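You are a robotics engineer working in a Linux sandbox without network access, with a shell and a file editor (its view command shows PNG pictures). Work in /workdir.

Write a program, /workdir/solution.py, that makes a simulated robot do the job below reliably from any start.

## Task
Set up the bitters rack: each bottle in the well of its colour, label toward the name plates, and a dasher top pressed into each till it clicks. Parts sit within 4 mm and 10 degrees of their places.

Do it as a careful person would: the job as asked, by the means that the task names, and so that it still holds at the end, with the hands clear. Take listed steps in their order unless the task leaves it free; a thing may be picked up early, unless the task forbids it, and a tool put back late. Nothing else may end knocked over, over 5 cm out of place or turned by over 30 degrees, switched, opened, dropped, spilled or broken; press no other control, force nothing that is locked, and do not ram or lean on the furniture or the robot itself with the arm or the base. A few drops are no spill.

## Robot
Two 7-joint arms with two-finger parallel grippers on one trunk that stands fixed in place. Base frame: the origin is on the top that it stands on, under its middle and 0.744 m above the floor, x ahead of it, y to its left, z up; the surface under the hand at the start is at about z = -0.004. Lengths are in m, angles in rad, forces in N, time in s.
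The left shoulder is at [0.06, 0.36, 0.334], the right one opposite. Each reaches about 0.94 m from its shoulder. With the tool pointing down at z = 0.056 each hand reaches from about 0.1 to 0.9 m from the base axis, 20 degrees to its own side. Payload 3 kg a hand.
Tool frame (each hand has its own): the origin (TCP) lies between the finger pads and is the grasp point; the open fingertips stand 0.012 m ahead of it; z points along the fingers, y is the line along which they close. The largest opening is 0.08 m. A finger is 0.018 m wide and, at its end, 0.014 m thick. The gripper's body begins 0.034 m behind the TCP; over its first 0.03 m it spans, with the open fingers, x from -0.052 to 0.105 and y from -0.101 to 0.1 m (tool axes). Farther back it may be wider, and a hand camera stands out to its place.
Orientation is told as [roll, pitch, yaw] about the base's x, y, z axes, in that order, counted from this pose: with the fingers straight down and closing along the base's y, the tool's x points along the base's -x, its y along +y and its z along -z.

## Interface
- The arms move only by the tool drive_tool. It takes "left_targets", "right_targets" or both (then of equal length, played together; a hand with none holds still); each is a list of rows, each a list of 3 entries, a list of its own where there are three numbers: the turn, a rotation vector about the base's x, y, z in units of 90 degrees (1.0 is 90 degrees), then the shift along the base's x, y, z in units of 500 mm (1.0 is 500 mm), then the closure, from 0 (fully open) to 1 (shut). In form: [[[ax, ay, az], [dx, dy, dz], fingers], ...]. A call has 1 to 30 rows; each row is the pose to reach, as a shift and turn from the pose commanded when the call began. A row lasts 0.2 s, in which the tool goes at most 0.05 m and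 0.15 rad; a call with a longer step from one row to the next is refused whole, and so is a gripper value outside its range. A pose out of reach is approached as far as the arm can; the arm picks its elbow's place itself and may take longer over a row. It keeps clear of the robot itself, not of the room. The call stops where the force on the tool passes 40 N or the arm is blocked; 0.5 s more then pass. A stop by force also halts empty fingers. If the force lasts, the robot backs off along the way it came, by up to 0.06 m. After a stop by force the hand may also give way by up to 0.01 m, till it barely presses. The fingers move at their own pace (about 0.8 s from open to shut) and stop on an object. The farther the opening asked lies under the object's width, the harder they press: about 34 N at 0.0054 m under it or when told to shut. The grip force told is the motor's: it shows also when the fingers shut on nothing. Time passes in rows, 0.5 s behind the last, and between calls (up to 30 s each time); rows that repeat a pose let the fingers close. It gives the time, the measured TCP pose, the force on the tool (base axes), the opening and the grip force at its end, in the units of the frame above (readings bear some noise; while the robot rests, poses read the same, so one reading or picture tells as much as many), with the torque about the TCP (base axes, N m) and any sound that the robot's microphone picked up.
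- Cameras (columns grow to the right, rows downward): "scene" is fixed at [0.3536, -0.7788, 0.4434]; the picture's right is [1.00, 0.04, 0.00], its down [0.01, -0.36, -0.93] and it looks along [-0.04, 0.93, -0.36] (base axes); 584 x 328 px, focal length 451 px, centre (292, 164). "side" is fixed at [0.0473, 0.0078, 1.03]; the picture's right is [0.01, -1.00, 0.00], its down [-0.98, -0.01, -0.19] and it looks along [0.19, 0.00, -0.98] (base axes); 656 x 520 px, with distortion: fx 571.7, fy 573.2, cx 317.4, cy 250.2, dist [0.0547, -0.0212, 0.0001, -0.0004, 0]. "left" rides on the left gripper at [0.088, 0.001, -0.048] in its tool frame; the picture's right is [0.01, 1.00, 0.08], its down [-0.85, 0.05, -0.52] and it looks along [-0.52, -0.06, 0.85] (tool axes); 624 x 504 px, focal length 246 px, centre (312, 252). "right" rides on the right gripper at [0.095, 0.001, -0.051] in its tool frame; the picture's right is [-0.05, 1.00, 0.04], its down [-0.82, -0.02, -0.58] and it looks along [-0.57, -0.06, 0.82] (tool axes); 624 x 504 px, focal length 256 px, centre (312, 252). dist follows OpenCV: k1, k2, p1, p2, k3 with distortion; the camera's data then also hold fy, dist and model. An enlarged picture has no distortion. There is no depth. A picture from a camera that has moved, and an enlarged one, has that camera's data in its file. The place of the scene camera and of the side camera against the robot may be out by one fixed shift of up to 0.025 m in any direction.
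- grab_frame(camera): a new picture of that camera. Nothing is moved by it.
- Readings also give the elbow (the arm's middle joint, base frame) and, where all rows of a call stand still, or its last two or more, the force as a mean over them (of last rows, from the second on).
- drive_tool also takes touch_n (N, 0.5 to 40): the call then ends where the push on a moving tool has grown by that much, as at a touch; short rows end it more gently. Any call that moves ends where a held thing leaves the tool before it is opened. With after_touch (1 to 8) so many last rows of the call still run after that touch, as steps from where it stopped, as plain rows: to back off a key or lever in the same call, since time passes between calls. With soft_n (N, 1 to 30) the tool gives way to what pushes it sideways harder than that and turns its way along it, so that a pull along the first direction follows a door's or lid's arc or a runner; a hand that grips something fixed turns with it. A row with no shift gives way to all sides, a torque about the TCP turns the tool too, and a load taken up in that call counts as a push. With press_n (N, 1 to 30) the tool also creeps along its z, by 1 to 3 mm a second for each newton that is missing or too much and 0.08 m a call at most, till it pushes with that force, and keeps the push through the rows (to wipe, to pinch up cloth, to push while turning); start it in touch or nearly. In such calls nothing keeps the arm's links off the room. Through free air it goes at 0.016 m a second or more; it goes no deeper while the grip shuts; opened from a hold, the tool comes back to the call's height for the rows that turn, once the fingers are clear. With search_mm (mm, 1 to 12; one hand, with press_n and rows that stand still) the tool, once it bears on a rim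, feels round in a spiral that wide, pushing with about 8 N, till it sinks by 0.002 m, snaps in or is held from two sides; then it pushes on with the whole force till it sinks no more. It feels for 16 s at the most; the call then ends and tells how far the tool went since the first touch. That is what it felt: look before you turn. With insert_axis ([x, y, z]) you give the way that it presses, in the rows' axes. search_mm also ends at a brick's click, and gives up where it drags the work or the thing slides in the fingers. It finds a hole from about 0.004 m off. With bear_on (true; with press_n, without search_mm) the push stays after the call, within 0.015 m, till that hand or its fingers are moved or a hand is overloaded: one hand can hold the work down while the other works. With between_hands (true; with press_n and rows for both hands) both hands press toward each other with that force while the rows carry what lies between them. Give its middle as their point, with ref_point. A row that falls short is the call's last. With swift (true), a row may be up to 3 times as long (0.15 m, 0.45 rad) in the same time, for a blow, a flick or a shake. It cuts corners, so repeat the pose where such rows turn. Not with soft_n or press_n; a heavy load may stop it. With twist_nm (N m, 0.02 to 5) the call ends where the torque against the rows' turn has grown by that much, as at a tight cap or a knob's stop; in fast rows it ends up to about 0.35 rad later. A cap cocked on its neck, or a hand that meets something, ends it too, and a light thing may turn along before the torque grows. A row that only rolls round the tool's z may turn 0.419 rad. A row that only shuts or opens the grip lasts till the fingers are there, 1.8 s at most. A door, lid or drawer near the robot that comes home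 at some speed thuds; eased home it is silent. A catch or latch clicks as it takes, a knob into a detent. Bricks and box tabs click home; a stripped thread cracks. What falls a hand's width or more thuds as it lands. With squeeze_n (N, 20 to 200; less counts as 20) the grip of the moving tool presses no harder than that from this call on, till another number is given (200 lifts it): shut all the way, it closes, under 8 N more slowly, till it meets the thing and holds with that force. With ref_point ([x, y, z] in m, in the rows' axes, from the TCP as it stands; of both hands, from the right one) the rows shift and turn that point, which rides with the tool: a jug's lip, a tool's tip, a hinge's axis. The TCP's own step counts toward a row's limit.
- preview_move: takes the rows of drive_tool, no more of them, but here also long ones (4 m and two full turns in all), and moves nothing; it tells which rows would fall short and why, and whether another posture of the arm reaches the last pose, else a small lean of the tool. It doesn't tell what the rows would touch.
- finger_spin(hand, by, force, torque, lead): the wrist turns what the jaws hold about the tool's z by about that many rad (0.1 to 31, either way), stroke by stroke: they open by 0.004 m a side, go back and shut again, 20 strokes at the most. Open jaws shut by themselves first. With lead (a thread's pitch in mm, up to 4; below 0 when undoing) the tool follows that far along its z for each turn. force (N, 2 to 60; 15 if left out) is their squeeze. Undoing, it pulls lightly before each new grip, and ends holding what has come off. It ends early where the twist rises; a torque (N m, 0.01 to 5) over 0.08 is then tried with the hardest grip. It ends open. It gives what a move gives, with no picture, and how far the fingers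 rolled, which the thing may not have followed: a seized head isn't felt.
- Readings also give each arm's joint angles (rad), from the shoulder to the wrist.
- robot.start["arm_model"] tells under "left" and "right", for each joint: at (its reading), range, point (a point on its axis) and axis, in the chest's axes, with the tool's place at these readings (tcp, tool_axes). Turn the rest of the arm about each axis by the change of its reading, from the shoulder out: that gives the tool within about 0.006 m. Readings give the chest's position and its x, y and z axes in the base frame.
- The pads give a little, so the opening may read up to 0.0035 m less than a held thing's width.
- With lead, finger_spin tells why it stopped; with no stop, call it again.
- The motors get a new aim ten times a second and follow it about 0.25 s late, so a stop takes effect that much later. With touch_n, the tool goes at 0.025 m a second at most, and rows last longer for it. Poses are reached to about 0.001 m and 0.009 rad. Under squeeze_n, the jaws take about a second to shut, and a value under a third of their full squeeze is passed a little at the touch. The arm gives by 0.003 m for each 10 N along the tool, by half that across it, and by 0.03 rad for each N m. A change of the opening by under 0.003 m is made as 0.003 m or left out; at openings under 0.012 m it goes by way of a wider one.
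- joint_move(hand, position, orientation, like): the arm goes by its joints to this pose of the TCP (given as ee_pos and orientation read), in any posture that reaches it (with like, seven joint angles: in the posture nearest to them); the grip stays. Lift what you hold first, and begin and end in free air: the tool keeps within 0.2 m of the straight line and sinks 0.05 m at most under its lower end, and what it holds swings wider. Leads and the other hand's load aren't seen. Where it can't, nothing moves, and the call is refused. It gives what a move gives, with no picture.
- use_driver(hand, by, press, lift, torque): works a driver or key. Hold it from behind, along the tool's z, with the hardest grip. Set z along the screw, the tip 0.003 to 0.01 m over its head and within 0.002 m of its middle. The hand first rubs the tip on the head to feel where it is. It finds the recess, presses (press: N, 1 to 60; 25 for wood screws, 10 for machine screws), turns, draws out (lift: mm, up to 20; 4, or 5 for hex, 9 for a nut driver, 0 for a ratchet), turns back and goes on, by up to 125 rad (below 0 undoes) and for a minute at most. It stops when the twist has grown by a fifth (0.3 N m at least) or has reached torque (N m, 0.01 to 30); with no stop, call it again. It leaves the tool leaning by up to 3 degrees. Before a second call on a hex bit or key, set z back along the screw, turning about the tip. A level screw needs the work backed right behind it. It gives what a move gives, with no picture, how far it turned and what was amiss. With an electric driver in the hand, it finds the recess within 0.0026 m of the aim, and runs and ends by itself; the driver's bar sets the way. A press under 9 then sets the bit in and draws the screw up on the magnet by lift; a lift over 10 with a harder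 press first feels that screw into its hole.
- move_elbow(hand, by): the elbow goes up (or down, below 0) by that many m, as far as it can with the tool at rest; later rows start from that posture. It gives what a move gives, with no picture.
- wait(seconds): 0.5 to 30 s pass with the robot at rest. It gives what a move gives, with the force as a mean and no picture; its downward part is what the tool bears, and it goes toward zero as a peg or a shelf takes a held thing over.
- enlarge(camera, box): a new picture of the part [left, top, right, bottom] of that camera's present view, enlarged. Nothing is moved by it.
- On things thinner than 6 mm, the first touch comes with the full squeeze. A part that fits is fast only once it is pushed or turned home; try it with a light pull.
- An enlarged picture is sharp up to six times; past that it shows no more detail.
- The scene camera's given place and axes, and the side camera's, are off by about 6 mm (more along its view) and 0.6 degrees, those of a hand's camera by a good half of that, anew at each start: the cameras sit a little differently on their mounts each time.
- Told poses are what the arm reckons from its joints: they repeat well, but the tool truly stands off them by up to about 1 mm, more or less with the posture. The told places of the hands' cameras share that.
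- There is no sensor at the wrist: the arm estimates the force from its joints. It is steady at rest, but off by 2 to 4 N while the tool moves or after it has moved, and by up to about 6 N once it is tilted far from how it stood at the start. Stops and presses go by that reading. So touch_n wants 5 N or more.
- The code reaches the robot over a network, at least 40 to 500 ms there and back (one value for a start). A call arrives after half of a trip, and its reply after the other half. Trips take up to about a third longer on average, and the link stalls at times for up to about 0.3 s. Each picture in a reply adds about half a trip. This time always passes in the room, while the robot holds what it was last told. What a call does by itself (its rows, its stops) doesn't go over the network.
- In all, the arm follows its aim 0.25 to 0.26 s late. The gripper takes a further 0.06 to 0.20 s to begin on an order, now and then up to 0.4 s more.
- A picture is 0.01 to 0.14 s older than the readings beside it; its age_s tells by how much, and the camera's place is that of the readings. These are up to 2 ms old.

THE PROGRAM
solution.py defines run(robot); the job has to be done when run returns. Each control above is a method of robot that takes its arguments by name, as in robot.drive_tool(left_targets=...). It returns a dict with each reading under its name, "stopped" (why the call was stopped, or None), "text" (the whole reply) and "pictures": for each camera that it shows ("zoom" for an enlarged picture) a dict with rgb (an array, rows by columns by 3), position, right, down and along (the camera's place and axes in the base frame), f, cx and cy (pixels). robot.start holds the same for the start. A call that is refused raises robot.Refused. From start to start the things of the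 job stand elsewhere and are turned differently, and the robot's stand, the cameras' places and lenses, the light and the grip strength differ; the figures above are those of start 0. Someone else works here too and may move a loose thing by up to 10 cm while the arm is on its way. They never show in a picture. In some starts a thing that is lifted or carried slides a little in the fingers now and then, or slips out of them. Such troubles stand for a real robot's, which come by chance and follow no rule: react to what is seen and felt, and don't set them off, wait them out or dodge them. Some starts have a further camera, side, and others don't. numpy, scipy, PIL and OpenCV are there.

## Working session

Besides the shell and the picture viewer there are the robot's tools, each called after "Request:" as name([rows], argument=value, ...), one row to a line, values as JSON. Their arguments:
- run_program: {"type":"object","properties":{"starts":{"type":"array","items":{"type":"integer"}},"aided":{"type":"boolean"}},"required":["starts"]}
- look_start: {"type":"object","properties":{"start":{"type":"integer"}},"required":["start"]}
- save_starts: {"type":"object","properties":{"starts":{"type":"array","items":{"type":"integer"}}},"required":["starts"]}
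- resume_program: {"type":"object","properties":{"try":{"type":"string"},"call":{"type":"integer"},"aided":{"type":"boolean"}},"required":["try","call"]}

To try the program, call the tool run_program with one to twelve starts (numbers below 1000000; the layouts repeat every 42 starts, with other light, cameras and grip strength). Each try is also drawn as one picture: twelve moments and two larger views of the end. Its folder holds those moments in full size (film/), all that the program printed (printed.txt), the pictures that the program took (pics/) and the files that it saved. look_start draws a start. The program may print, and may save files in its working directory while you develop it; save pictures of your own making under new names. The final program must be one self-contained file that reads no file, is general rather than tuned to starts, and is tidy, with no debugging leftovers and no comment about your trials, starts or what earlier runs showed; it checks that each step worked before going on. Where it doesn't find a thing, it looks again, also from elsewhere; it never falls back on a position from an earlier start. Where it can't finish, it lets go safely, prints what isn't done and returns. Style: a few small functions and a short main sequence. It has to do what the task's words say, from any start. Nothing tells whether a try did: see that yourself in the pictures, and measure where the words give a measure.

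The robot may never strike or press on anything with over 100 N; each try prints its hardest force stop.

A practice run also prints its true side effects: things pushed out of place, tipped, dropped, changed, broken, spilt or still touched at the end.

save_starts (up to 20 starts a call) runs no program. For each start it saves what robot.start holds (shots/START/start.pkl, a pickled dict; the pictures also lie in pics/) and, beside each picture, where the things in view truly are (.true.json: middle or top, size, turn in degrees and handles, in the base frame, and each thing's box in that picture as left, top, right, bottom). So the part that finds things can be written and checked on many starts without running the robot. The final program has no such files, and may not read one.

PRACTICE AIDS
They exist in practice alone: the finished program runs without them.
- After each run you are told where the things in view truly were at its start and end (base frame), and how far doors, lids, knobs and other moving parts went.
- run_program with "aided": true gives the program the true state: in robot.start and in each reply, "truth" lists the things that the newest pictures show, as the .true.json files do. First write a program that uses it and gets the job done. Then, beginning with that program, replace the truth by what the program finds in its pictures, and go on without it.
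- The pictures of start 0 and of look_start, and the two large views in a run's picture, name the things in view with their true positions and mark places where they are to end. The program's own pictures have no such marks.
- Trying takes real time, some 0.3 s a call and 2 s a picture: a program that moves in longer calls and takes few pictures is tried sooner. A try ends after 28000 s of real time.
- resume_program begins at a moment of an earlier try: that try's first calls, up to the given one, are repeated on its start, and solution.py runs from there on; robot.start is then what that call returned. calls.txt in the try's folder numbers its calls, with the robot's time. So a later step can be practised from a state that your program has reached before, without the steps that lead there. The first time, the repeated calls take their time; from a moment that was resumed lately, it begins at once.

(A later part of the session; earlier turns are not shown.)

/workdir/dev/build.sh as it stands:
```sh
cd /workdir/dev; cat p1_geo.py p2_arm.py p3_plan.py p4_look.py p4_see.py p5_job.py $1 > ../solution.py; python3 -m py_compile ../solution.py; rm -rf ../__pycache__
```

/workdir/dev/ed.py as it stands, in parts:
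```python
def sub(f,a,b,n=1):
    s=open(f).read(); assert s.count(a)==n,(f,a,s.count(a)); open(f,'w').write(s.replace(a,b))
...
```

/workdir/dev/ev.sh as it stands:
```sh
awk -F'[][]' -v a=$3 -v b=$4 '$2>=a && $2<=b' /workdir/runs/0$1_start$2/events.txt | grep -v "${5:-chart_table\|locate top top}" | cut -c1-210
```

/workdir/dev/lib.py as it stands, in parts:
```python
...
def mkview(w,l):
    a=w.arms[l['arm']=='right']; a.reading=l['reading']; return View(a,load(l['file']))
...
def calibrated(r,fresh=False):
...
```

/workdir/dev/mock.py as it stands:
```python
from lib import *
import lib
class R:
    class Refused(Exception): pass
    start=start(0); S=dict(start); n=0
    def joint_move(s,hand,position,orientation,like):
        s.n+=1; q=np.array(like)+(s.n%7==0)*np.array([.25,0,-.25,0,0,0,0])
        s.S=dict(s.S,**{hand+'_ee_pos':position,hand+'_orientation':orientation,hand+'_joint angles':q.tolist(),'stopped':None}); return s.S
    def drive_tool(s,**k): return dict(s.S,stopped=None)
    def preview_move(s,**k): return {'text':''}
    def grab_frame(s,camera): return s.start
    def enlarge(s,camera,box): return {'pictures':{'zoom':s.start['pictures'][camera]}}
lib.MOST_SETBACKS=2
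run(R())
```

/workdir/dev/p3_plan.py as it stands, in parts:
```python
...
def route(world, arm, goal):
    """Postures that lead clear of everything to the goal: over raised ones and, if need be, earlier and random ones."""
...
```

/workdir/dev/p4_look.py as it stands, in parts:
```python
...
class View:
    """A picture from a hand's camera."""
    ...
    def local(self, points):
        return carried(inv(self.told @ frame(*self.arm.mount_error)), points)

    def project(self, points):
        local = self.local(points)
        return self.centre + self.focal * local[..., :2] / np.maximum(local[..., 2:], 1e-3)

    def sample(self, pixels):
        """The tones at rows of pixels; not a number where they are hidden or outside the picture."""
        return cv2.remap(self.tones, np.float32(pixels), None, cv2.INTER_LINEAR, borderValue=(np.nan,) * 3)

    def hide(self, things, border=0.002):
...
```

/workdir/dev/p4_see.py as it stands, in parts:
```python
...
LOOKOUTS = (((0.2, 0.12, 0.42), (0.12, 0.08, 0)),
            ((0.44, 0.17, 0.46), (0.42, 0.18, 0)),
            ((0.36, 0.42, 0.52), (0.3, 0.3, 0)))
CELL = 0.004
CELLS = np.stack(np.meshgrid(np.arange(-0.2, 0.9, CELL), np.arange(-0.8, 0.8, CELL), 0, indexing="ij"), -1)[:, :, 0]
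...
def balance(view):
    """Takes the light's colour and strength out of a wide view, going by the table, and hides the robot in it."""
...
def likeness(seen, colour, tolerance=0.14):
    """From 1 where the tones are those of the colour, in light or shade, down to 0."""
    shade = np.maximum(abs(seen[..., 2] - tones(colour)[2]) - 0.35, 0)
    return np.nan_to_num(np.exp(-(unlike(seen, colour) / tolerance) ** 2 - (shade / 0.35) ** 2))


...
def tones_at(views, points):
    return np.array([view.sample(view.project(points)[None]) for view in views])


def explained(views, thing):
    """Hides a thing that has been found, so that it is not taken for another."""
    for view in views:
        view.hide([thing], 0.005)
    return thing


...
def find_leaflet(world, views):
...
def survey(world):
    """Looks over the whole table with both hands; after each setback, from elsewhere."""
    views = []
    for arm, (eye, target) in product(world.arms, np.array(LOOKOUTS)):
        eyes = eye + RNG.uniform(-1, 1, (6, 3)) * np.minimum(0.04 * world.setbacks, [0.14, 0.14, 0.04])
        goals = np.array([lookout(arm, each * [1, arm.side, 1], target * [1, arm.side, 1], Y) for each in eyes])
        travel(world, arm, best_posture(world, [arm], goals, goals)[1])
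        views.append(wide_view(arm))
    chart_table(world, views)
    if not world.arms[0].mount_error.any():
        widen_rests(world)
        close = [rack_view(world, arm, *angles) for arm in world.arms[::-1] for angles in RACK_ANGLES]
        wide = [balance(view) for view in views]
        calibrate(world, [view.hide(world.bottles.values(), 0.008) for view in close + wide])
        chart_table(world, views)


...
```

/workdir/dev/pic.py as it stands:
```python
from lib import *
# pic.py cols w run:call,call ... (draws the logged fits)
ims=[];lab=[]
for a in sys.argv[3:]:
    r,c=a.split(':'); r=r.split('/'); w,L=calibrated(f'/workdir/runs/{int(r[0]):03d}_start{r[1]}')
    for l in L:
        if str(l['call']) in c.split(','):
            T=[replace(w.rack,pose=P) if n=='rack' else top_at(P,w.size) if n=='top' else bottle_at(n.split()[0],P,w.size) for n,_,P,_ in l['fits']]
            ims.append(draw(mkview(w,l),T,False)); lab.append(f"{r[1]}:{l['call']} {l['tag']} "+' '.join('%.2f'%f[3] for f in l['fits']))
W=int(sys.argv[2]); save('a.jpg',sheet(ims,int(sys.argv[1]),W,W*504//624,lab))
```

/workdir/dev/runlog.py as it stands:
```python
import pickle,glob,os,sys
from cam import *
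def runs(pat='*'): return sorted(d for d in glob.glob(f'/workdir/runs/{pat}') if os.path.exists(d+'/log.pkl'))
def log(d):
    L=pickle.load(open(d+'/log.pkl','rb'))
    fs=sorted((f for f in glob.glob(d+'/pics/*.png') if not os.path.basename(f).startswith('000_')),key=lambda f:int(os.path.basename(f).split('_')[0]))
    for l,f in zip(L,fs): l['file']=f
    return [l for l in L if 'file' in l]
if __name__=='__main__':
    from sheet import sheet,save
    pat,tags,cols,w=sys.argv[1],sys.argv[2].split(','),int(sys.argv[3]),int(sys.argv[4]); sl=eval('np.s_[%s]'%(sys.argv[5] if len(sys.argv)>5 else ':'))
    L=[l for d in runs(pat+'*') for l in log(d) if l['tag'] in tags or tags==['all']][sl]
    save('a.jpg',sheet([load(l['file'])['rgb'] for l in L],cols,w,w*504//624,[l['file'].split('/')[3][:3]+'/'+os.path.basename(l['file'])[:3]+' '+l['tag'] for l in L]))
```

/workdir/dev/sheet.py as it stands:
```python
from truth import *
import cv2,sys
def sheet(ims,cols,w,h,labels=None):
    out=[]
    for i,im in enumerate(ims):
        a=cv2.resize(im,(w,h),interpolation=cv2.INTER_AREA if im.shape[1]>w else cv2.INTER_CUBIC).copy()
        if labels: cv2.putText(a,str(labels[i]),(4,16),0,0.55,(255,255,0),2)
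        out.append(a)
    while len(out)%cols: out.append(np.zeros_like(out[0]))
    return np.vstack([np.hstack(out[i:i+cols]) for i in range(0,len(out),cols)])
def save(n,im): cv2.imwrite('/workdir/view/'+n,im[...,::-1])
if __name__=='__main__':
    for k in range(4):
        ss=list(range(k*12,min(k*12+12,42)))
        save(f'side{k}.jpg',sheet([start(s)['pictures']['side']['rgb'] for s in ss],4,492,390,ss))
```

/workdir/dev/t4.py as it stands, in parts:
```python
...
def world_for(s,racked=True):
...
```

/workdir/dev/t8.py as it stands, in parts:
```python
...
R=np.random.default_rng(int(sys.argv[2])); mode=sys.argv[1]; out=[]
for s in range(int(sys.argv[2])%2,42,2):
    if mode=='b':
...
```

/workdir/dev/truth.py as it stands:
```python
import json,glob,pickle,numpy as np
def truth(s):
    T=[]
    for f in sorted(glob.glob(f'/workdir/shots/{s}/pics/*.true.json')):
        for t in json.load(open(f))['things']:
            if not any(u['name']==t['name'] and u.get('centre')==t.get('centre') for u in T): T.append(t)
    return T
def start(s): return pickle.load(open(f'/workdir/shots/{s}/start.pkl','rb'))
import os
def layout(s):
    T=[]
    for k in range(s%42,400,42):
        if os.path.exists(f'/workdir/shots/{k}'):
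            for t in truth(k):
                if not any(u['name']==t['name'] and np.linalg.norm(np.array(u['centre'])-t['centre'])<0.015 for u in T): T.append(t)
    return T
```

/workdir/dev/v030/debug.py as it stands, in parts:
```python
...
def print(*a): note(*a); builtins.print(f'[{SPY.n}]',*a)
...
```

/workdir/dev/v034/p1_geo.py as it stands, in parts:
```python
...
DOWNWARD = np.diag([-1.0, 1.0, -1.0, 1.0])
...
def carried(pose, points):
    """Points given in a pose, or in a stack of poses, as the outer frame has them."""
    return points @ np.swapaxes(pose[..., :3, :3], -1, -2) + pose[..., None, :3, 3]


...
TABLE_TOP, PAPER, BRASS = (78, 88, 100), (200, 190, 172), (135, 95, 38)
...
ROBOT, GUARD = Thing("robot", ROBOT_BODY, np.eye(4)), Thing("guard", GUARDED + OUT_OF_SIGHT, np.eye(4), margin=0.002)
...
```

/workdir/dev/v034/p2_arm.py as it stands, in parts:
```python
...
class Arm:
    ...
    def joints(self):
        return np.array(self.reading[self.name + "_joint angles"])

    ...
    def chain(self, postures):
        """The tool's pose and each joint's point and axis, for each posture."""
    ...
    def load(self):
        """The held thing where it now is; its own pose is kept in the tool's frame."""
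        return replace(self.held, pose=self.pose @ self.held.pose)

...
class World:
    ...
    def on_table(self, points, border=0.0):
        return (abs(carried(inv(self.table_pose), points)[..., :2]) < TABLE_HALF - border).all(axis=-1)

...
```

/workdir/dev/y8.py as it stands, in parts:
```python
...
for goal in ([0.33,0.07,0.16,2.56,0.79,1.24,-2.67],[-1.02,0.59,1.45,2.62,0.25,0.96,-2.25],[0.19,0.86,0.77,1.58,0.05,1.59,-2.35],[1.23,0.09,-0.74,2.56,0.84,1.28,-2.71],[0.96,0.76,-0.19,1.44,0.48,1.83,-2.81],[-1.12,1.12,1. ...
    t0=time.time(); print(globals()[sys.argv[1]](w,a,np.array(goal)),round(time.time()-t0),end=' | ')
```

```bash
cd /workdir/dev && sed -i 's/print(globals()\[sys.argv\[1\]\](w,a,np.array(goal))/print(len(route(w,a,np.array(goal)))/' y8.py && OMP_NUM_THREADS=1 python3 y8.py | tail -1; sh build.sh debug.py && OMP_NUM_THREADS=1 timeout 400 python3 mock.py 2>&1 | tail -2; sed -i 's/range(int(sys.argv\[2\])%2,42,2)/range(int(sys.argv[2])%2,42,10)/' t8.py; OMP_NUM_THREADS=1 python3 t8.py b 0;  OMP_NUM_THREADS=1 python3 t8.py t 1; mkdir -p v035 && cp p[1-5]_*.py v035/
```

```text
4 3 | 5 3 | 4 2 | 4 2 | 4 2 | 4 2 | 3 2 | 5 3 | 4 2 | 3 2 | 5 2 | 5 3 | Not done: the lavender bottle is not in its well.
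Not done: the lavender bottle has no top clicked in.
0:l c9 t35 o101 r2 / r c13 t35 o101 r2 | 10:r c6 t45 o102 r1 / r c11 t45 o102 r1 | 20:r c7 t45 o67 r1 / r c10 t45 o67 r2 | 30:r c7 t45 o102 r1 / r c12 t35 o102 r1 | 40:l c5 t45 o67 r1 / l c8 t45 o67 r1
1:r c13 t10 o0 r1 | 11:l c12 t38 o0 r1 | 21:l c15 t10 o0 r2 | 31:r c12 t45 o0 r1 | 41:l c13 t45 o0 r1
```

Request:
run_program(starts=[140,145,146,147,148,149,150,151,152,153,154,155], aided=true)

```text
start 140: the program ran to its end; ended at 972 s after 507 calls; force stops 0; side effects: none; picture: runs/035_start140/film.png
truly, at the start (base frame, m): bitters rack middle [0.381, 0.113, 0.015], turned -89.0 degrees; orange bitters bottle middle [0.319, -0.116, 0.049], turned -66.0 degrees; celery bitters bottle middle [0.303, 0.343, 0.049], turned 168.0 degrees; cherry bitters bottle middle [0.096, -0.182, 0.049], turned -110.0 degrees; lemon bitters bottle middle [0.281, 0.248, 0.049], turned 45.0 degrees; lavender bitters bottle middle [0.398, 0.368, 0.049], turned -4.0 degrees; dasher top middle [0.16, 0.109, 0.007], turned 27.0 degrees; dasher top middle [0.166, 0.01, 0.007], turned 120.0 degrees; dasher top middle [0.256, -0.104, 0.007], turned 61.0 degrees; dasher top middle [0.289, 0.069, 0.007], turned -50.0 degrees; dasher top middle [0.487, 0.117, 0.007], turned 143.0 degrees; leaflet middle [0.649, 0.072, 0.121], turned -112.0 degrees; dasher block middle [0.249, 0.074, 0.004], turned -104.0 degrees
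truly, at the end (base frame, m): bitters rack middle [0.381, 0.113, 0.015], turned -89.0 degrees; orange bitters bottle middle [0.392, 0.256, 0.063], turned -92.0 degrees; celery bitters bottle middle [0.393, 0.185, 0.063], turned -89.0 degrees; cherry bitters bottle middle [0.396, 0.114, 0.063], turned -89.0 degrees; lemon bitters bottle middle [0.397, 0.041, 0.063], turned -89.0 degrees; lavender bitters bottle middle [0.398, -0.03, 0.063], turned -90.0 degrees; dasher top middle [0.393, 0.185, 0.125], turned 11.0 degrees; dasher top middle [0.392, 0.256, 0.125], turned 60.0 degrees; dasher top middle [0.398, -0.03, 0.125], turned -69.0 degrees; dasher top middle [0.397, 0.041, 0.125], turned -27.0 degrees; dasher top middle [0.396, 0.114, 0.125], turned -13.0 degrees
[507] SHIFTED dasher block [-0.006  0.002  0.   ]
[507] real 1470 cpu 223

start 145: the program ran to its end; ended at 1244 s after 642 calls; force stops 0; side effects: none; picture: runs/035_start145/film.png
truly, at the start (base frame, m): bitters rack middle [0.384, 0.105, 0.012], turned -87.0 degrees; orange bitters bottle middle [0.334, -0.186, 0.044], turned -46.0 degrees; celery bitters bottle middle [0.27, 0.271, 0.044], turned 58.0 degrees; cherry bitters bottle middle [0.502, 0.486, 0.044], turned 151.0 degrees; lemon bitters bottle middle [0.351, -0.262, 0.044], turned 107.0 degrees; lavender bitters bottle middle [0.273, 0.361, 0.044], turned 82.0 degrees; dasher top middle [0.178, 0.092, 0.003], turned -80.0 degrees; dasher top middle [0.527, 0.302, 0.003], turned 173.0 degrees; dasher top middle [0.315, -0.127, 0.003], turned -16.0 degrees; dasher top middle [0.247, -0.09, 0.003], turned -46.0 degrees; dasher top middle [0.505, 0.143, 0.003], turned -93.0 degrees; leaflet middle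 [0.675, 0.073, 0.115], turned -91.0 degrees
truly, at the end (base frame, m): bitters rack middle [0.385, 0.105, 0.012], turned -87.0 degrees; orange bitters bottle middle [0.39, 0.244, 0.058], turned -86.0 degrees; celery bitters bottle middle [0.394, 0.175, 0.058], turned -84.0 degrees; cherry bitters bottle middle [0.398, 0.105, 0.058], turned -86.0 degrees; lemon bitters bottle middle [0.402, 0.036, 0.058], turned -86.0 degrees; lavender bitters bottle middle [0.405, -0.033, 0.058], turned -87.0 degrees; dasher top middle [0.398, 0.105, 0.117], turned -69.0 degrees; dasher top middle [0.39, 0.244, 0.117], turned 42.0 degrees; dasher top middle [0.402, 0.036, 0.117], turned -45.0 degrees; dasher top middle [0.405, -0.033, 0.117], turned 51.0 degrees; dasher top middle [0.394, 0.175, 0.117], turned 158.0 degrees
[246] Setback: the top left the fingers.
[287] Setback: the top left the fingers.
[404] Setback: the top left the fingers.
[470] Setback: the top is not where it was.
[642] real 1778 cpu 311

start 146: the program ran to its end; ended at 1166 s after 543 calls; force stops 0; side effects: none; picture: runs/035_start146/film.png
truly, at the start (base frame, m): bitters rack middle [0.436, -0.066, 0.013], turned 113.0 degrees; orange bitters bottle middle [0.191, 0.072, 0.046], turned 121.0 degrees; celery bitters bottle middle [0.216, 0.217, 0.046], turned 78.0 degrees; cherry bitters bottle middle [0.29, 0.227, 0.046], turned -122.0 degrees; lemon bitters bottle middle [0.503, -0.357, 0.046], turned -50.0 degrees; lavender bitters bottle middle [0.245, -0.249, 0.046], turned -105.0 degrees; dasher top middle [0.325, 0.148, 0.004], turned 92.0 degrees; dasher top middle [0.171, -0.047, 0.004], turned 75.0 degrees; dasher top middle [0.152, -0.121, 0.004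], turned -160.0 degrees; dasher top middle [0.287, -0.354, 0.004], turned 4.0 degrees; dasher top middle [0.291, -0.166, 0.004], turned 15.0 degrees; leaflet middle [0.645, 0.0, 0.131], turned -88.0 degrees
truly, at the end (base frame, m): bitters rack middle [0.436, -0.066, 0.013], turned 113.0 degrees; orange bitters bottle middle [0.478, -0.202, 0.06], turned 113.0 degrees; celery bitters bottle middle [0.45, -0.136, 0.06], turned 114.0 degrees; cherry bitters bottle middle [0.424, -0.072, 0.06], turned 113.0 degrees; lemon bitters bottle middle [0.396, -0.006, 0.06], turned 113.0 degrees; lavender bitters bottle middle [0.369, 0.059, 0.06], turned 115.0 degrees; dasher top middle [0.424, -0.072, 0.121], turned 42.0 degrees; dasher top middle [0.478, -0.202, 0.121], turned -75.0 degrees; dasher top middle [0.369, 0.059, 0.121], turned 39.0 degrees; dasher top middle [0.396, -0.006, 0.121], turned -42.0 degrees; dasher top middle [0.45, -0.136, 0.121], turned 6.0 degrees
[245] Setback: the top left the fingers.
[315] Setback: the top is not where it was.
[542] real 1690 cpu 308

start 147: the program ran to its end; ended at 1051 s after 518 calls; force stops 0; side effects: none; picture: runs/035_start147/film.png
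truly, at the start (base frame, m): bitters rack middle [0.359, 0.008, 0.011], turned -109.0 degrees; orange bitters bottle middle [0.228, 0.139, 0.044], turned -59.0 degrees; celery bitters bottle middle [0.17, 0.269, 0.044], turned -127.0 degrees; cherry bitters bottle middle [0.235, -0.384, 0.044], turned -143.0 degrees; lemon bitters bottle middle [0.338, 0.283, 0.044], turned -15.0 degrees; lavender bitters bottle middle [0.12, -0.201, 0.044], turned -124.0 degrees; dasher top middle [0.252, -0.281, 0.002], turned 96.0 degrees; dasher top middle [0.232, 0.056, 0.002], turned 100.0 degrees; dasher top middle [0.334, -0.352, 0.002], turned -102.0 degrees; dasher top middle [0.337, -0.208, 0.002], turned 35.0 degrees; dasher top middle [0.024, -0.213, 0.002], turned 81.0 degrees; leaflet middle [0.58, -0.1, 0.127], turned -87.0 degrees
truly, at the end (base frame, m): bitters rack middle [0.359, 0.008, 0.011], turned -109.0 degrees; orange bitters bottle middle [0.416, 0.136, 0.057], turned -111.0 degrees; celery bitters bottle middle [0.394, 0.07, 0.057], turned -112.0 degrees; cherry bitters bottle middle [0.372, 0.004, 0.057], turned -109.0 degrees; lemon bitters bottle middle [0.348, -0.062, 0.057], turned -110.0 degrees; lavender bitters bottle middle [0.326, -0.129, 0.057], turned -109.0 degrees; dasher top middle [0.394, 0.07, 0.118], turned -62.0 degrees; dasher top middle [0.326, -0.129, 0.118], turned -49.0 degrees; dasher top middle [0.372, 0.004, 0.118], turned -44.0 degrees; dasher top middle [0.348, -0.062, 0.118], turned -45.0 degrees; dasher top middle [0.416, 0.136, 0.118], turned 78.0 degrees
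[310] Setback: the top is not where it was.
[342] Setback: the top left the fingers.
[515] real 1586 cpu 264

start 148: the program ran to its end; ended at 861 s after 447 calls; force stops 0; side effects: none; picture: runs/035_start148/film.png
truly, at the start (base frame, m): bitters rack middle [0.446, -0.032, 0.013], turned 110.0 degrees; orange bitters bottle middle [0.297, -0.441, 0.046], turned -114.0 degrees; celery bitters bottle middle [0.481, -0.375, 0.046], turned 24.0 degrees; cherry bitters bottle middle [0.244, 0.03, 0.046], turned -77.0 degrees; lemon bitters bottle middle [0.118, 0.246, 0.046], turned -103.0 degrees; lavender bitters bottle middle [0.148, -0.037, 0.046], turned -179.0 degrees; dasher top middle [0.367, -0.362, 0.005], turned 152.0 degrees; dasher top middle [0.142, -0.156, 0.005], turned -6.0 degrees; dasher top middle [0.308, -0.311, 0.005], turned 111.0 degrees; dasher top middle [0.53, -0.252, 0.005], turned -18.0 degrees; dasher top middle [0.448, -0.325, 0.005], turned 166.0 degrees; leaflet middle [0.66, -0.04, 0.13], turned -85.0 degrees; dasher block middle [0.258, -0.157, 0.003], turned -89.0 degrees
truly, at the end (base frame, m): bitters rack middle [0.445, -0.032, 0.013], turned 110.0 degrees; orange bitters bottle middle [0.481, -0.166, 0.059], turned 110.0 degrees; celery bitters bottle middle [0.456, -0.101, 0.059], turned 111.0 degrees; cherry bitters bottle middle [0.433, -0.036, 0.059], turned 110.0 degrees; lemon bitters bottle middle [0.409, 0.028, 0.059], turned 113.0 degrees; lavender bitters bottle middle [0.386, 0.091, 0.059], turned 109.0 degrees; dasher top middle [0.481, -0.166, 0.118], turned -81.0 degrees; dasher top middle [0.433, -0.036, 0.118], turned -29.0 degrees; dasher top middle [0.409, 0.028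, 0.118], turned 31.0 degrees; dasher top middle [0.456, -0.101, 0.118], turned 28.0 degrees; dasher top middle [0.386, 0.091, 0.118], turned 40.0 degrees
[447] real 1192 cpu 154

start 149: the program ran to its end; ended at 1197 s after 641 calls; force stops 0; side effects: none; picture: runs/035_start149/film.png
truly, at the start (base frame, m): bitters rack middle [0.368, -0.049, 0.017], turned -94.0 degrees; orange bitters bottle middle [0.383, -0.344, 0.049], turned 58.0 degrees; celery bitters bottle middle [0.346, 0.362, 0.049], turned 152.0 degrees; cherry bitters bottle middle [0.167, 0.193, 0.049], turned -101.0 degrees; lemon bitters bottle middle [0.269, 0.226, 0.049], turned -151.0 degrees; lavender bitters bottle middle [0.061, -0.116, 0.049], turned -25.0 degrees; dasher top middle [0.136, 0.042, 0.008], turned -149.0 degrees; dasher top middle [0.098, -0.242, 0.008], turned -37.0 degrees; dasher top middle [0.456, 0.039, 0.008], turned -55.0 degrees; dasher top middle [0.236, -0.335, 0.008], turned -95.0 degrees; dasher top middle [0.279, -0.083, 0.008], turned -33.0 degrees; leaflet middle [0.645, -0.023, 0.135], turned -98.0 degrees; dasher block middle [0.216, -0.115, 0.019], turned -98.0 degrees
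truly, at the end (base frame, m): bitters rack middle [0.368, -0.049, 0.017], turned -94.0 degrees; orange bitters bottle middle [0.392, 0.088, 0.063], turned -94.0 degrees; celery bitters bottle middle [0.387, 0.019, 0.063], turned -93.0 degrees; cherry bitters bottle middle [0.381, -0.049, 0.063], turned -94.0 degrees; lemon bitters bottle middle [0.376, -0.118, 0.063], turned -93.0 degrees; lavender bitters bottle middle [0.372, -0.187, 0.063], turned -94.0 degrees; dasher top middle [0.392, 0.088, 0.122], turned 19.0 degrees; dasher top middle [0.372, -0.187, 0.122], turned 61.0 degrees; dasher top middle [0.376, -0.118, 0.122], turned -110.0 degrees; dasher top middle [0.387, 0.019, 0.122], turned -3.0 degrees; dasher top middle [0.381, -0.049, 0.122], turned 63.0 degrees
[452] Setback: the fingers did not get round the top.
[485] Setback: the fingers did not get round the top.
[518] Setback: the fingers did not get round the top.
[641] real 1661 cpu 273

start 150: the program ran to its end; ended at 797 s after 449 calls; force stops 0; side effects: none; picture: runs/035_start150/film.png
truly, at the start (base frame, m): bitters rack middle [0.418, -0.214, 0.013], turned -79.0 degrees; orange bitters bottle middle [0.369, 0.04, 0.046], turned 83.0 degrees; celery bitters bottle middle [0.298, -0.432, 0.046], turned 72.0 degrees; cherry bitters bottle middle [0.447, 0.141, 0.046], turned 29.0 degrees; lemon bitters bottle middle [0.142, -0.013, 0.046], turned -141.0 degrees; lavender bitters bottle middle [0.397, -0.549, 0.046], turned 132.0 degrees; dasher top middle [0.148, -0.145, 0.004], turned 83.0 degrees; dasher top middle [0.098, -0.461, 0.004], turned 132.0 degrees; dasher top middle [0.237, 0.076, 0.004], turned 154.0 degrees; dasher top middle [0.219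, -0.054, 0.004], turned 49.0 degrees; dasher top middle [0.361, -0.469, 0.004], turned 18.0 degrees; leaflet middle [0.644, -0.238, 0.137], turned -95.0 degrees
truly, at the end (base frame, m): bitters rack middle [0.418, -0.214, 0.013], turned -79.0 degrees; orange bitters bottle middle [0.407, -0.075, 0.059], turned -78.0 degrees; celery bitters bottle middle [0.42, -0.144, 0.059], turned -80.0 degrees; cherry bitters bottle middle [0.432, -0.212, 0.059], turned -80.0 degrees; lemon bitters bottle middle [0.445, -0.281, 0.059], turned -78.0 degrees; lavender bitters bottle middle [0.458, -0.349, 0.059], turned -79.0 degrees; dasher top middle [0.407, -0.075, 0.119], turned 40.0 degrees; dasher top middle [0.445, -0.281, 0.119], turned 59.0 degrees; dasher top middle [0.42, -0.144, 0.119], turned 10.0 degrees; dasher top middle [0.432, -0.212, 0.119], turned 59.0 degrees; dasher top middle [0.458, -0.349, 0.119], turned -90.0 degrees
[449] real 1138 cpu 157

start 151: the program ran to its end; ended at 1920 s after 993 calls; force stops 0; side effects: none; picture: runs/035_start151/film.png
truly, at the start (base frame, m): bitters rack middle [0.39, 0.097, 0.015], turned -100.0 degrees; orange bitters bottle middle [0.381, 0.359, 0.047], turned -45.0 degrees; celery bitters bottle middle [0.281, -0.227, 0.047], turned 112.0 degrees; cherry bitters bottle middle [0.531, 0.351, 0.047], turned 158.0 degrees; lemon bitters bottle middle [0.377, -0.157, 0.047], turned 126.0 degrees; lavender bitters bottle middle [0.406, 0.442, 0.047], turned 108.0 degrees; dasher top middle [0.16, -0.058, 0.006], turned 172.0 degrees; dasher top middle [0.23, 0.292, 0.006], turned -76.0 degrees; dasher top middle [0.515, 0.159, 0.006], turned -102.0 degrees; dasher top middle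 [0.531, 0.263, 0.006], turned -93.0 degrees; dasher top middle [0.294, 0.283, 0.006], turned -144.0 degrees; leaflet middle [0.678, 0.164, 0.134], turned -107.0 degrees; dasher block middle [0.284, 0.107, 0.004], turned -101.0 degrees
truly, at the end (base frame, m): bitters rack middle [0.39, 0.097, 0.015], turned -100.0 degrees; orange bitters bottle middle [0.429, 0.231, 0.061], turned -100.0 degrees; celery bitters bottle middle [0.416, 0.163, 0.061], turned -103.0 degrees; cherry bitters bottle middle [0.403, 0.094, 0.061], turned -101.0 degrees; lemon bitters bottle middle [0.391, 0.028, 0.061], turned -100.0 degrees; lavender bitters bottle middle [0.378, -0.042, 0.061], turned -100.0 degrees; dasher top middle [0.416, 0.163, 0.12], turned -127.0 degrees; dasher top middle [0.403, 0.094, 0.12], turned 29.0 degrees; dasher top middle [0.719, -0.109, 0.006], turned 140.0 degrees; dasher top middle [0.429, 0.231, 0.12], turned 69.0 degrees; dasher top middle [0.378, -0.042, 0.12], turned -71.0 degrees
[258] Setback: the lavender bottle did not go down into its place.
[367] Setback: the top left the fingers.
[491] Setback: the top left the fingers.
[614] Setback: the top left the fingers.
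[722] Setback: the top left the fingers.
[832] Setback: no further top is in sight and within reach.
[855] Setback: no further top is in sight and within reach.
[877] Setback: no further top is in sight and within reach.
[905] Setback: no click from the top of the lemon bottle.
[926] Setback: no further top is in sight and within reach.
[948] Setback: no further top is in sight and within reach.
[970] Setback: no further top is in sight and within reach.
[990] Setback: no further top is in sight and within reach.
[993] Not done: the lemon bottle has no top clicked in.
[993] real 2344 cpu 466

start 152: the program ran to its end; ended at 1188 s after 606 calls; force stops 0; side effects: none; picture: runs/035_start152/film.png
truly, at the start (base frame, m): bitters rack middle [0.464, -0.112, 0.018], turned -77.0 degrees; orange bitters bottle middle [0.214, -0.165, 0.05], turned -162.0 degrees; celery bitters bottle middle [0.057, 0.182, 0.05], turned -151.0 degrees; cherry bitters bottle middle [0.359, -0.258, 0.05], turned -172.0 degrees; lemon bitters bottle middle [0.234, 0.251, 0.05], turned 34.0 degrees; lavender bitters bottle middle [0.184, 0.03, 0.05], turned -102.0 degrees; dasher top middle [0.369, -0.189, 0.01], turned 60.0 degrees; dasher top middle [0.426, 0.228, 0.01], turned -30.0 degrees; dasher top middle [0.277, 0.053, 0.01], turned -12.0 degrees; dasher top middle [0.376, -0.332, 0.01], turned 2.0 degrees; dasher top middle [0.125, -0.157, 0.01], turned 91.0 degrees; leaflet middle [0.656, 0.029, 0.142], turned -82.0 degrees; dasher block middle [0.291, -0.107, 0.007], turned 94.0 degrees
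truly, at the end (base frame, m): bitters rack middle [0.464, -0.112, 0.018], turned -77.0 degrees; orange bitters bottle middle [0.446, 0.024, 0.064], turned -77.0 degrees; celery bitters bottle middle [0.462, -0.043, 0.064], turned -77.0 degrees; cherry bitters bottle middle [0.478, -0.109, 0.064], turned -77.0 degrees; lemon bitters bottle middle [0.494, -0.177, 0.064], turned -76.0 degrees; lavender bitters bottle middle [0.509, -0.243, 0.064], turned -80.0 degrees; dasher top middle [0.494, -0.177, 0.123], turned -23.0 degrees; dasher top middle [0.478, -0.109, 0.123], turned 61.0 degrees; dasher top middle [0.446, 0.024, 0.123], turned 74.0 degrees; dasher top middle [0.462, -0.043, 0.123], turned -168.0 degrees; dasher top middle [0.509, -0.243, 0.123], turned -63.0 degrees
[184] Setback: the lemon bottle left the fingers.
[480] Setback: the top left the fingers.
[606] real 1681 cpu 281

start 153: the program ran to its end; ended at 967 s after 500 calls; force stops 0; side effects: none; picture: runs/035_start153/film.png
truly, at the start (base frame, m): bitters rack middle [0.407, 0.108, 0.016], turned 73.0 degrees; orange bitters bottle middle [0.162, 0.141, 0.05], turned -63.0 degrees; celery bitters bottle middle [0.179, -0.26, 0.05], turned -86.0 degrees; cherry bitters bottle middle [0.192, 0.01, 0.05], turned -103.0 degrees; lemon bitters bottle middle [0.36, 0.349, 0.05], turned -97.0 degrees; lavender bitters bottle middle [0.233, 0.278, 0.05], turned -119.0 degrees; dasher top middle [0.118, 0.024, 0.008], turned 42.0 degrees; dasher top middle [0.19, -0.048, 0.008], turned -135.0 degrees; dasher top middle [0.347, -0.122, 0.008], turned 22.0 degrees; dasher top middle [0.235, 0.183, 0.007], turned 88.0 degrees; dasher top middle [0.534, -0.151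, 0.008], turned 110.0 degrees; leaflet middle [0.672, 0.147, 0.123], turned -85.0 degrees; dasher block middle [0.258, 0.034, 0.005], turned -83.0 degrees
truly, at the end (base frame, m): bitters rack middle [0.407, 0.108, 0.016], turned 73.0 degrees; orange bitters bottle middle [0.354, -0.026, 0.064], turned 74.0 degrees; celery bitters bottle middle [0.373, 0.043, 0.064], turned 73.0 degrees; cherry bitters bottle middle [0.394, 0.111, 0.064], turned 74.0 degrees; lemon bitters bottle middle [0.415, 0.18, 0.064], turned 74.0 degrees; lavender bitters bottle middle [0.435, 0.249, 0.064], turned 74.0 degrees; dasher top middle [0.394, 0.111, 0.125], turned -26.0 degrees; dasher top middle [0.354, -0.026, 0.125], turned -9.0 degrees; dasher top middle [0.415, 0.18, 0.125], turned -80.0 degrees; dasher top middle [0.435, 0.249, 0.125], turned 63.0 degrees; dasher top middle [0.373, 0.043, 0.125], turned -52.0 degrees
[500] real 1510 cpu 260

start 154: the program ran to its end; ended at 1196 s after 580 calls; force stops 0; side effects: none; picture: runs/035_start154/film.png
truly, at the start (base frame, m): bitters rack middle [0.407, -0.163, 0.016], turned 99.0 degrees; orange bitters bottle middle [0.367, 0.116, 0.048], turned 4.0 degrees; celery bitters bottle middle [0.116, -0.178, 0.048], turned 68.0 degrees; cherry bitters bottle middle [0.388, 0.209, 0.048], turned -28.0 degrees; lemon bitters bottle middle [0.217, 0.154, 0.048], turned 35.0 degrees; lavender bitters bottle middle [0.392, -0.41, 0.048], turned -115.0 degrees; dasher top middle [0.155, 0.039, 0.007], turned -8.0 degrees; dasher top middle [0.186, -0.382, 0.007], turned -63.0 degrees; dasher top middle [0.284, 0.027, 0.007], turned -151.0 degrees; dasher top middle [0.28, -0.353, 0.007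], turned -134.0 degrees; dasher top middle [0.196, -0.026, 0.007], turned -112.0 degrees; leaflet middle [0.629, -0.081, 0.122], turned -103.0 degrees; dasher block middle [0.245, -0.175, 0.018], turned -88.0 degrees
truly, at the end (base frame, m): bitters rack middle [0.407, -0.163, 0.016], turned 99.0 degrees; orange bitters bottle middle [0.415, -0.302, 0.062], turned 98.0 degrees; celery bitters bottle middle [0.406, -0.234, 0.062], turned 99.0 degrees; cherry bitters bottle middle [0.394, -0.165, 0.062], turned 100.0 degrees; lemon bitters bottle middle [0.383, -0.096, 0.062], turned 98.0 degrees; lavender bitters bottle middle [0.372, -0.028, 0.062], turned 102.0 degrees; dasher top middle [0.415, -0.302, 0.122], turned 108.0 degrees; dasher top middle [0.406, -0.234, 0.122], turned 44.0 degrees; dasher top middle [0.372, -0.028, 0.122], turned 52.0 degrees; dasher top middle [0.394, -0.165, 0.122], turned 28.0 degrees; dasher top middle [0.383, -0.096, 0.122], turned 37.0 degrees
[139] Setback: the cherry bottle left the fingers.
[298] Setback: the top left the fingers.
[580] real 1677 cpu 275

start 155: the program ran to its end; ended at 874 s after 432 calls; force stops 0; side effects: none; picture: runs/035_start155/film.png
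truly, at the start (base frame, m): bitters rack middle [0.415, 0.004, 0.015], turned -81.0 degrees; orange bitters bottle middle [0.331, -0.346, 0.048], turned -129.0 degrees; celery bitters bottle middle [0.231, 0.171, 0.048], turned 85.0 degrees; cherry bitters bottle middle [0.189, 0.093, 0.048], turned -99.0 degrees; lemon bitters bottle middle [0.42, -0.219, 0.048], turned 147.0 degrees; lavender bitters bottle middle [0.462, 0.22, 0.048], turned -133.0 degrees; dasher top middle [0.231, -0.211, 0.006], turned -69.0 degrees; dasher top middle [0.143, 0.004, 0.006], turned -6.0 degrees; dasher top middle [0.335, -0.002, 0.006], turned -124.0 degrees; dasher top middle [0.265, -0.258, 0.006], turned -62.0 degrees; dasher top middle [0.531, -0.136, 0.006], turned -25.0 degrees; leaflet middle [0.669, 0.118, 0.129], turned -79.0 degrees; dasher block middle [0.274, -0.044, 0.004], turned -83.0 degrees
truly, at the end (base frame, m): bitters rack middle [0.415, 0.004, 0.015], turned -81.0 degrees; orange bitters bottle middle [0.407, 0.143, 0.061], turned -82.0 degrees; celery bitters bottle middle [0.419, 0.074, 0.061], turned -81.0 degrees; cherry bitters bottle middle [0.428, 0.006, 0.061], turned -81.0 degrees; lemon bitters bottle middle [0.439, -0.064, 0.061], turned -81.0 degrees; lavender bitters bottle middle [0.448, -0.132, 0.061], turned -81.0 degrees; dasher top middle [0.419, 0.074, 0.121], turned 8.0 degrees; dasher top middle [0.428, 0.006, 0.121], turned 18.0 degrees; dasher top middle [0.407, 0.143, 0.121], turned 3.0 degrees; dasher top middle [0.448, -0.132, 0.121], turned -42.0 degrees; dasher top middle [0.439, -0.064, 0.121], turned 9.0 degrees
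[432] real 1311 cpu 201
```

```bash
cd /workdir/dev; sh ev.sh 35 151 245 260 | cut -c1-170; sh ev.sh 35 151 700 760 zzz | cut -c1-170; sh ev.sh 35 151 832 905 zzz | cut -c1-150; sh ev.sh 35 149 440 560 | cut -c1-170; python3 pic.py 3 500 35/151:256,$(grep -o "^\[85[0-5]\] locate" ../runs/035_start151/events.txt | tr -dc '0-9\n' | tr '\n' ',')$(python3 -c "
import pickle
print(','.join([str(l['call']) for l in pickle.load(open('/workdir/runs/035_start151/log.pkl','rb')) if 832<l['call']<855 and l['tag']=='survey'][1:5:3]))")
```

```text
[245] glide off 0.47 0.001 [-0.58 -0.13  1.    2.26 -0.19  1.3  -2.33] [-0.12 -0.08  0.55  2.26 -0.26  1.32 -2.28]
[248] glide off 0.43 0.001 [-0.79  0.12  1.52  2.14 -0.27  1.31 -2.9 ] [-0.39  0.02  1.09  2.14 -0.17  1.29 -2.97]
[254] locate put_rack rack 0.90 [ 0.5 -0.2  0. ] [ 0.   0.  -0.1]
[255] locate held_ lavender bottle 0.61 [ 1.4 -3.3  2. ] [-0.1 -0.1  0.8]
[255] locate held_ lavender bottle 0.64 [ 0.3 -1.4  0.5] [-0.2  0.   8.4]
[258] ! drive_tool left  {'the left tool went since the first touch': [0.0028, 0.0036, -0.0008]}
[258] Setback: the lavender bottle did not go down into its place.
[705] lower [0.4, -0.3, -0.2]
[710] locate top top 0.80 [ 0.6 -0.4  0. ] [-0.   0.  37.6]
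[710] plan top [0.401 0.42  0.007] left [-0.48  0.44  0.05  2.35  0.47  1.08  0.25]
[713] locate re_top top 0.79 [-0.1  0.5  0. ] [0.  0.  0.2]
[717] fetch top l c6.0 w20.6 tilt 45
[722] ! drive_tool left stopped in row 7 (left hand): the held thing left the tool; the commanded pose is now the  {'heard': 'thud'}
[722] Setback: the top left the fingers.
[740] chart_table [5.6, 9.4, 6.2, 5.0, 1.6, 0.2] tops 1
[743] locate top top 0.74 [ 2.4 -4.   0. ] [  0.    0.  -10.1]
[746] locate top top 0.23 [0. 0. 0.] [0. 0. 0.]
[748] locate top top 0.43 [ 1.9 -0.   0. ] [ 0.  0. -0.]
[750] locate top top 0.22 [0. 0. 0.] [0. 0. 0.]
[756] locate top top 0.36 [0.2 0.8 0. ] [0. 0. 0.]
[756] plan top [0.438 0.28  0.007] left [-0.92  0.39  0.88  2.67  0.45  0.37 -2.25]
[832] locate press_top top 0.68 [ 1.2 -0.5  0. ] [0. 0. 0.]
[832] press_top lavender
[832] Setback: no further top is in sight and within reach.
[851] chart_table [5.9, 9.2, 6.5, 5.6, 0.1] tops 0
[853] locate top top 0.21 [0. 0. 0.] [0. 0. 0.]
[855] locate top top 0.43 [ 0.1 -0.7  0. ] [0. 0. 0.]
[855] Setback: no further top is in sight and within reach.
[873] chart_table [5.9, 9.7, 6.3, 5.5, 0.2] tops 0
[875] locate top top 0.37 [ 1.9 -0.1  0. ] [ 0.  0. -0.]
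[877] locate top top 0.47 [-2.7  1.3  0. ] [ 0.  0. -0.]
[877] Setback: no further top is in sight and within reach.
[894] chart_table [6.4, 11.1, 6.3, 5.6, 0.2] tops 0
[896] locate top top 0.19 [0. 0. 0.] [0. 0. 0.]
[898] locate top top 0.51 [-0.5  0.5  0. ] [0. 0. 0.]
[902] locate press_top top 0.38 [ 1.2 -0.4  0. ] [0. 0. 0.]
[905] Setback: no click from the top of the lemon bottle.
[442] locate put_top top 0.79 [0.7 0.8 0. ] [ 0.  0. -0.]
[442] plan top [ 0.097 -0.242  0.008] left [ 0.79  0.67  0.64  2.27  0.18  0.02 -1.13]
[448] locate re_top top 0.79 [-0.5 -1.2  0. ] [-0.  -0.   1.8]
[450] ! drive_tool left  {'left hand out of reach, approached as far as the arm can': "row 9 (row 9: the arm would meet the robot's body; short by 0.006 m and 0.0 rad)"}
[452] Setback: the fingers did not get round the top.
[474] plan top [ 0.098 -0.242  0.008] left [ 0.64  0.75  0.67  2.24 -0.56  0.04 -0.54]
[481] locate re_top top 0.79 [-1.  -0.8  0. ] [0.  0.  1.8]
[483] ! drive_tool left  {'left hand out of reach, approached as far as the arm can': "row 10 (row 10: the arm would meet the robot's body; short by 0.005 m and 0.0 rad)"
[485] Setback: the fingers did not get round the top.
[506] plan top [ 0.097 -0.242  0.008] left [ 1.59  0.54 -0.08  2.14  1.34  0.34 -1.95]
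[514] locate re_top top 0.79 [-0.6 -1.2  0. ] [-0.  -0.   1.8]
[516] ! drive_tool left  {'left hand out of reach, approached as far as the arm can': "row 9 (row 9: the arm would meet the robot's body; short by 0.006 m and 0.0 rad)"}
[518] Setback: the fingers did not get round the top.
[539] plan top [ 0.097 -0.242  0.008] left [ 0.96  0.61  0.54  2.22  0.73  0.07 -1.57]
[547] locate re_top top 0.82 [ 0.6 -0.5  0. ] [-0.   0.   1.7]
[551] fetch top l c27.0 w37.2 tilt 27
```

View /workdir/view/a.jpg

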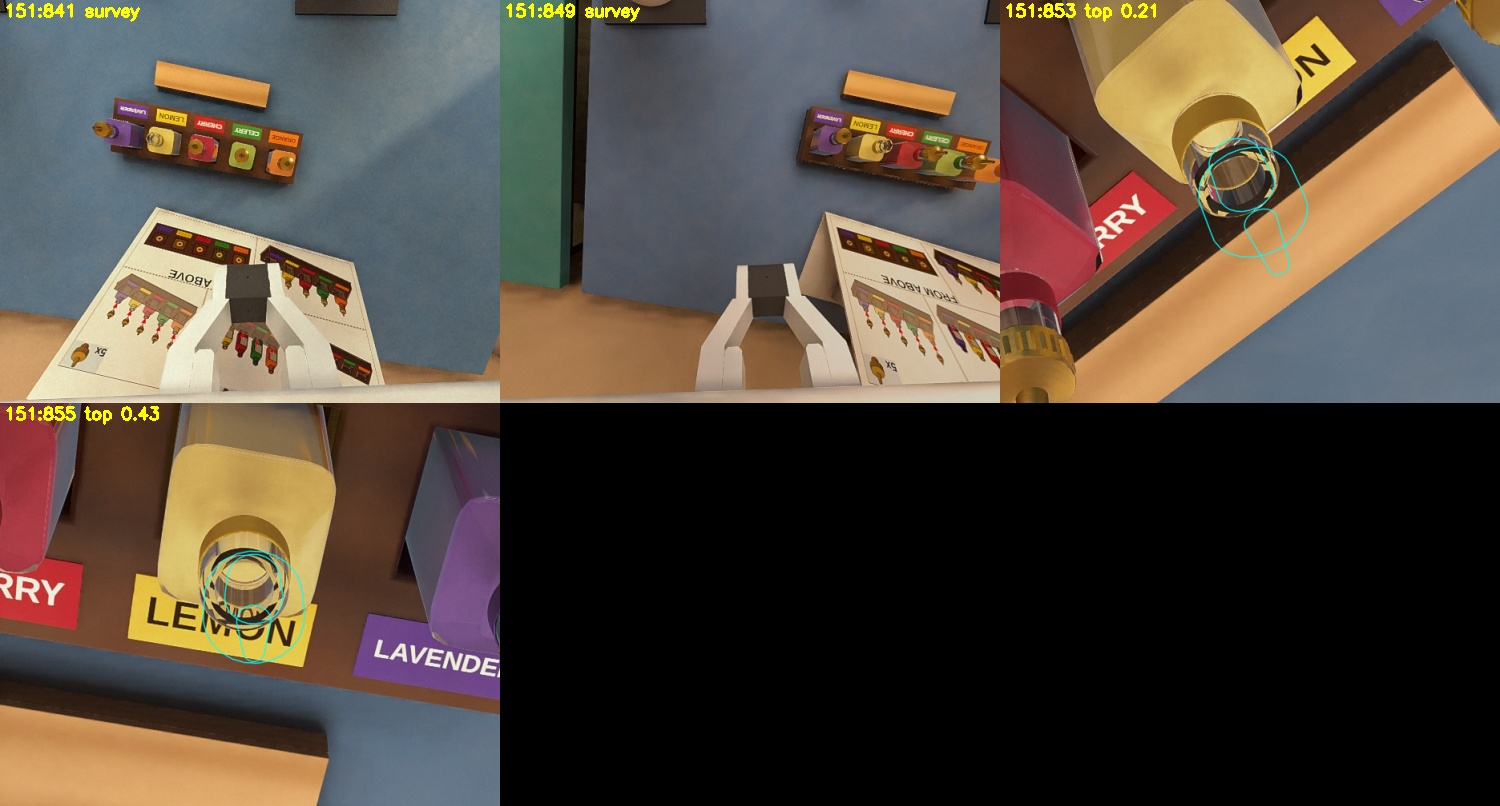

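```bash
cd /workdir/dev && cat > y11.py <<'EOF'
from lib import *
w,L=calibrated('/workdir/runs/035_start151'); S=[l for l in L if l['tag']=='survey' and l['call']>610]; p=np.array([[.719,-.109,.006]]); ims=[]
w.table_pose=pickle.load(open('tables/%d.pkl'%(151%42),'rb'))
for k in range(0,len(S),6):
    V=[balance(mkview(w,l)) for l in S[k:k+6]]; f=explained(V,find_leaflet(w,V)); explained(V,w.rack)
    print(S[k]['call'],[('-' if np.isnan(s[0,0,0]) else round(float(likeness(s,BRASS)[0,0]),2)) for s in tones_at(V,p)],carried(inv(f.pose),p))
    if k in (0,18,36):
        n=sum(np.isfinite(v.sample(v.project(CELLS))[...,0])&(v.local(CELLS)[...,2]<.65) for v in V); im=np.uint8(np.dstack([n*42]*3)); im[~w.on_table(CELLS)]//=2; im[~w.on_table(CELLS),2]+=60; im[norm(CELLS-p,axis=2)<.012]=255,0,0; ims.append(im[::-1,::-1].copy())
save('a.jpg',np.hstack(ims))
EOF
OMP_NUM_THREADS=1 python3 y11.py
```

```text
620 ['-', '-', '-', '-', '-', '-'] [[0.26 0.21 0.01]]
728 ['-', '-', '-', '-', '-', '-'] [[0.25 0.22 0.01]]
839 ['-', '-', '-', '-', '-', '-'] [[0.24 0.21 0.01]]
861 ['-', '-', '-', '-', '-', '-'] [[0.25 0.22 0.01]]
883 ['-', '-', '-', '-', '-', '-'] [[0.26 0.21 0.01]]
911 ['-', '-', '-', '-', '-', '-'] [[0.26 0.21 0.01]]
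932 ['-', '-', '-', '-', '-', '-'] [[0.24 0.21 0.01]]
954 ['-', '-', '-', '-', '-', '-'] [[0.25 0.22 0.01]]
975 ['-', '-', '-', '-', '-', '-'] [[0.26 0.21 0.01]]
```

View /workdir/view/a.jpg

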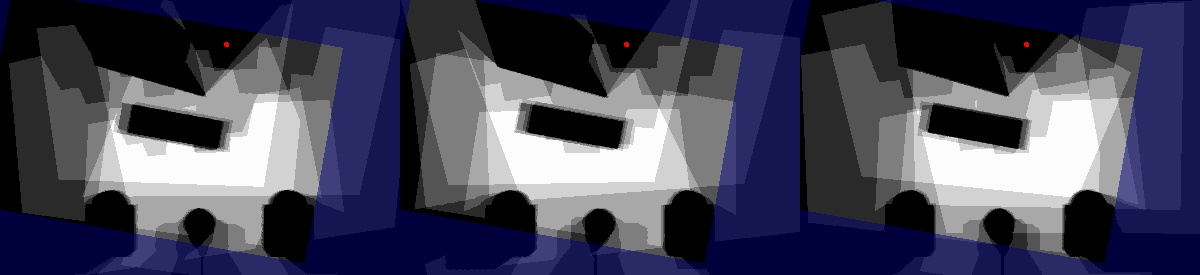

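```bash
cd /workdir/dev && python3 - <<'EOF'
from ed import *
sub('p4_see.py','''CELL = 0.004''','''FAR_LOOKOUT = ((0.54, 0.36, 0.5), (0.74, 0.36, 0))
CELL = 0.004''')
sub('p4_see.py','''after each setback, from elsewhere."""
    views = []
    for arm, (eye, target) in product(world.arms, np.array(LOOKOUTS)):''','''after setbacks, from elsewhere and farther out."""
    views = []
    for arm, (eye, target) in product(world.arms, np.array(LOOKOUTS + (FAR_LOOKOUT,) * (world.setbacks > 1))):''')
EOF
cat > y12.py <<'EOF'
from t4 import *
import lib
ims=[]
def wide(arm):
    P=arm.chain(arm.joints[None])[0][0]; C=P@arm.mount
    arm.reading[arm.name+'_ee_pos']=P[:3,3]; arm.reading[arm.name+'_orientation']=Rotation.from_matrix((P@DOWNWARD)[:3,:3]).as_euler('xyz')
    return View(arm,dict(arm.lens,position=C[:3,3],right=C[:3,0],down=C[:3,1],along=C[:3,2]))
def trav(w,a,q):
    for b in w.arms:
        if b is not a: b.reading[b.name+'_joint angles']=b.rest
    route(w,a,q); a.reading[a.name+'_joint angles']=q
def chart(w,V):
    for v in V: v.hide([v.hand,ROBOT,w.rack,*w.fixtures[1:],*w.bottles.values()])
    n=sum(np.isfinite(v.sample(v.project(CELLS))[...,0])&(v.local(CELLS)[...,2]<.65) for v in V); im=np.uint8(np.dstack([np.minimum(n*60,255)]*3)); im[~w.on_table(CELLS)]=0,0,90; ims.append(im[::-1,::-1].copy())
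lib.wide_view,lib.travel,lib.chart_table=wide,trav,chart
for s in range(42):
    w=world_for(s); w.arms[0].mount_error+=1e-6; w.setbacks=2+s%4
    try: survey(w)
    except Setback as e: print(s,e)
save('a.jpg',np.vstack([np.hstack(ims[k:k+4]) for k in (24,28)]))
EOF
OMP_NUM_THREADS=1 timeout 570 python3 y12.py
```

```text
(no output)
```

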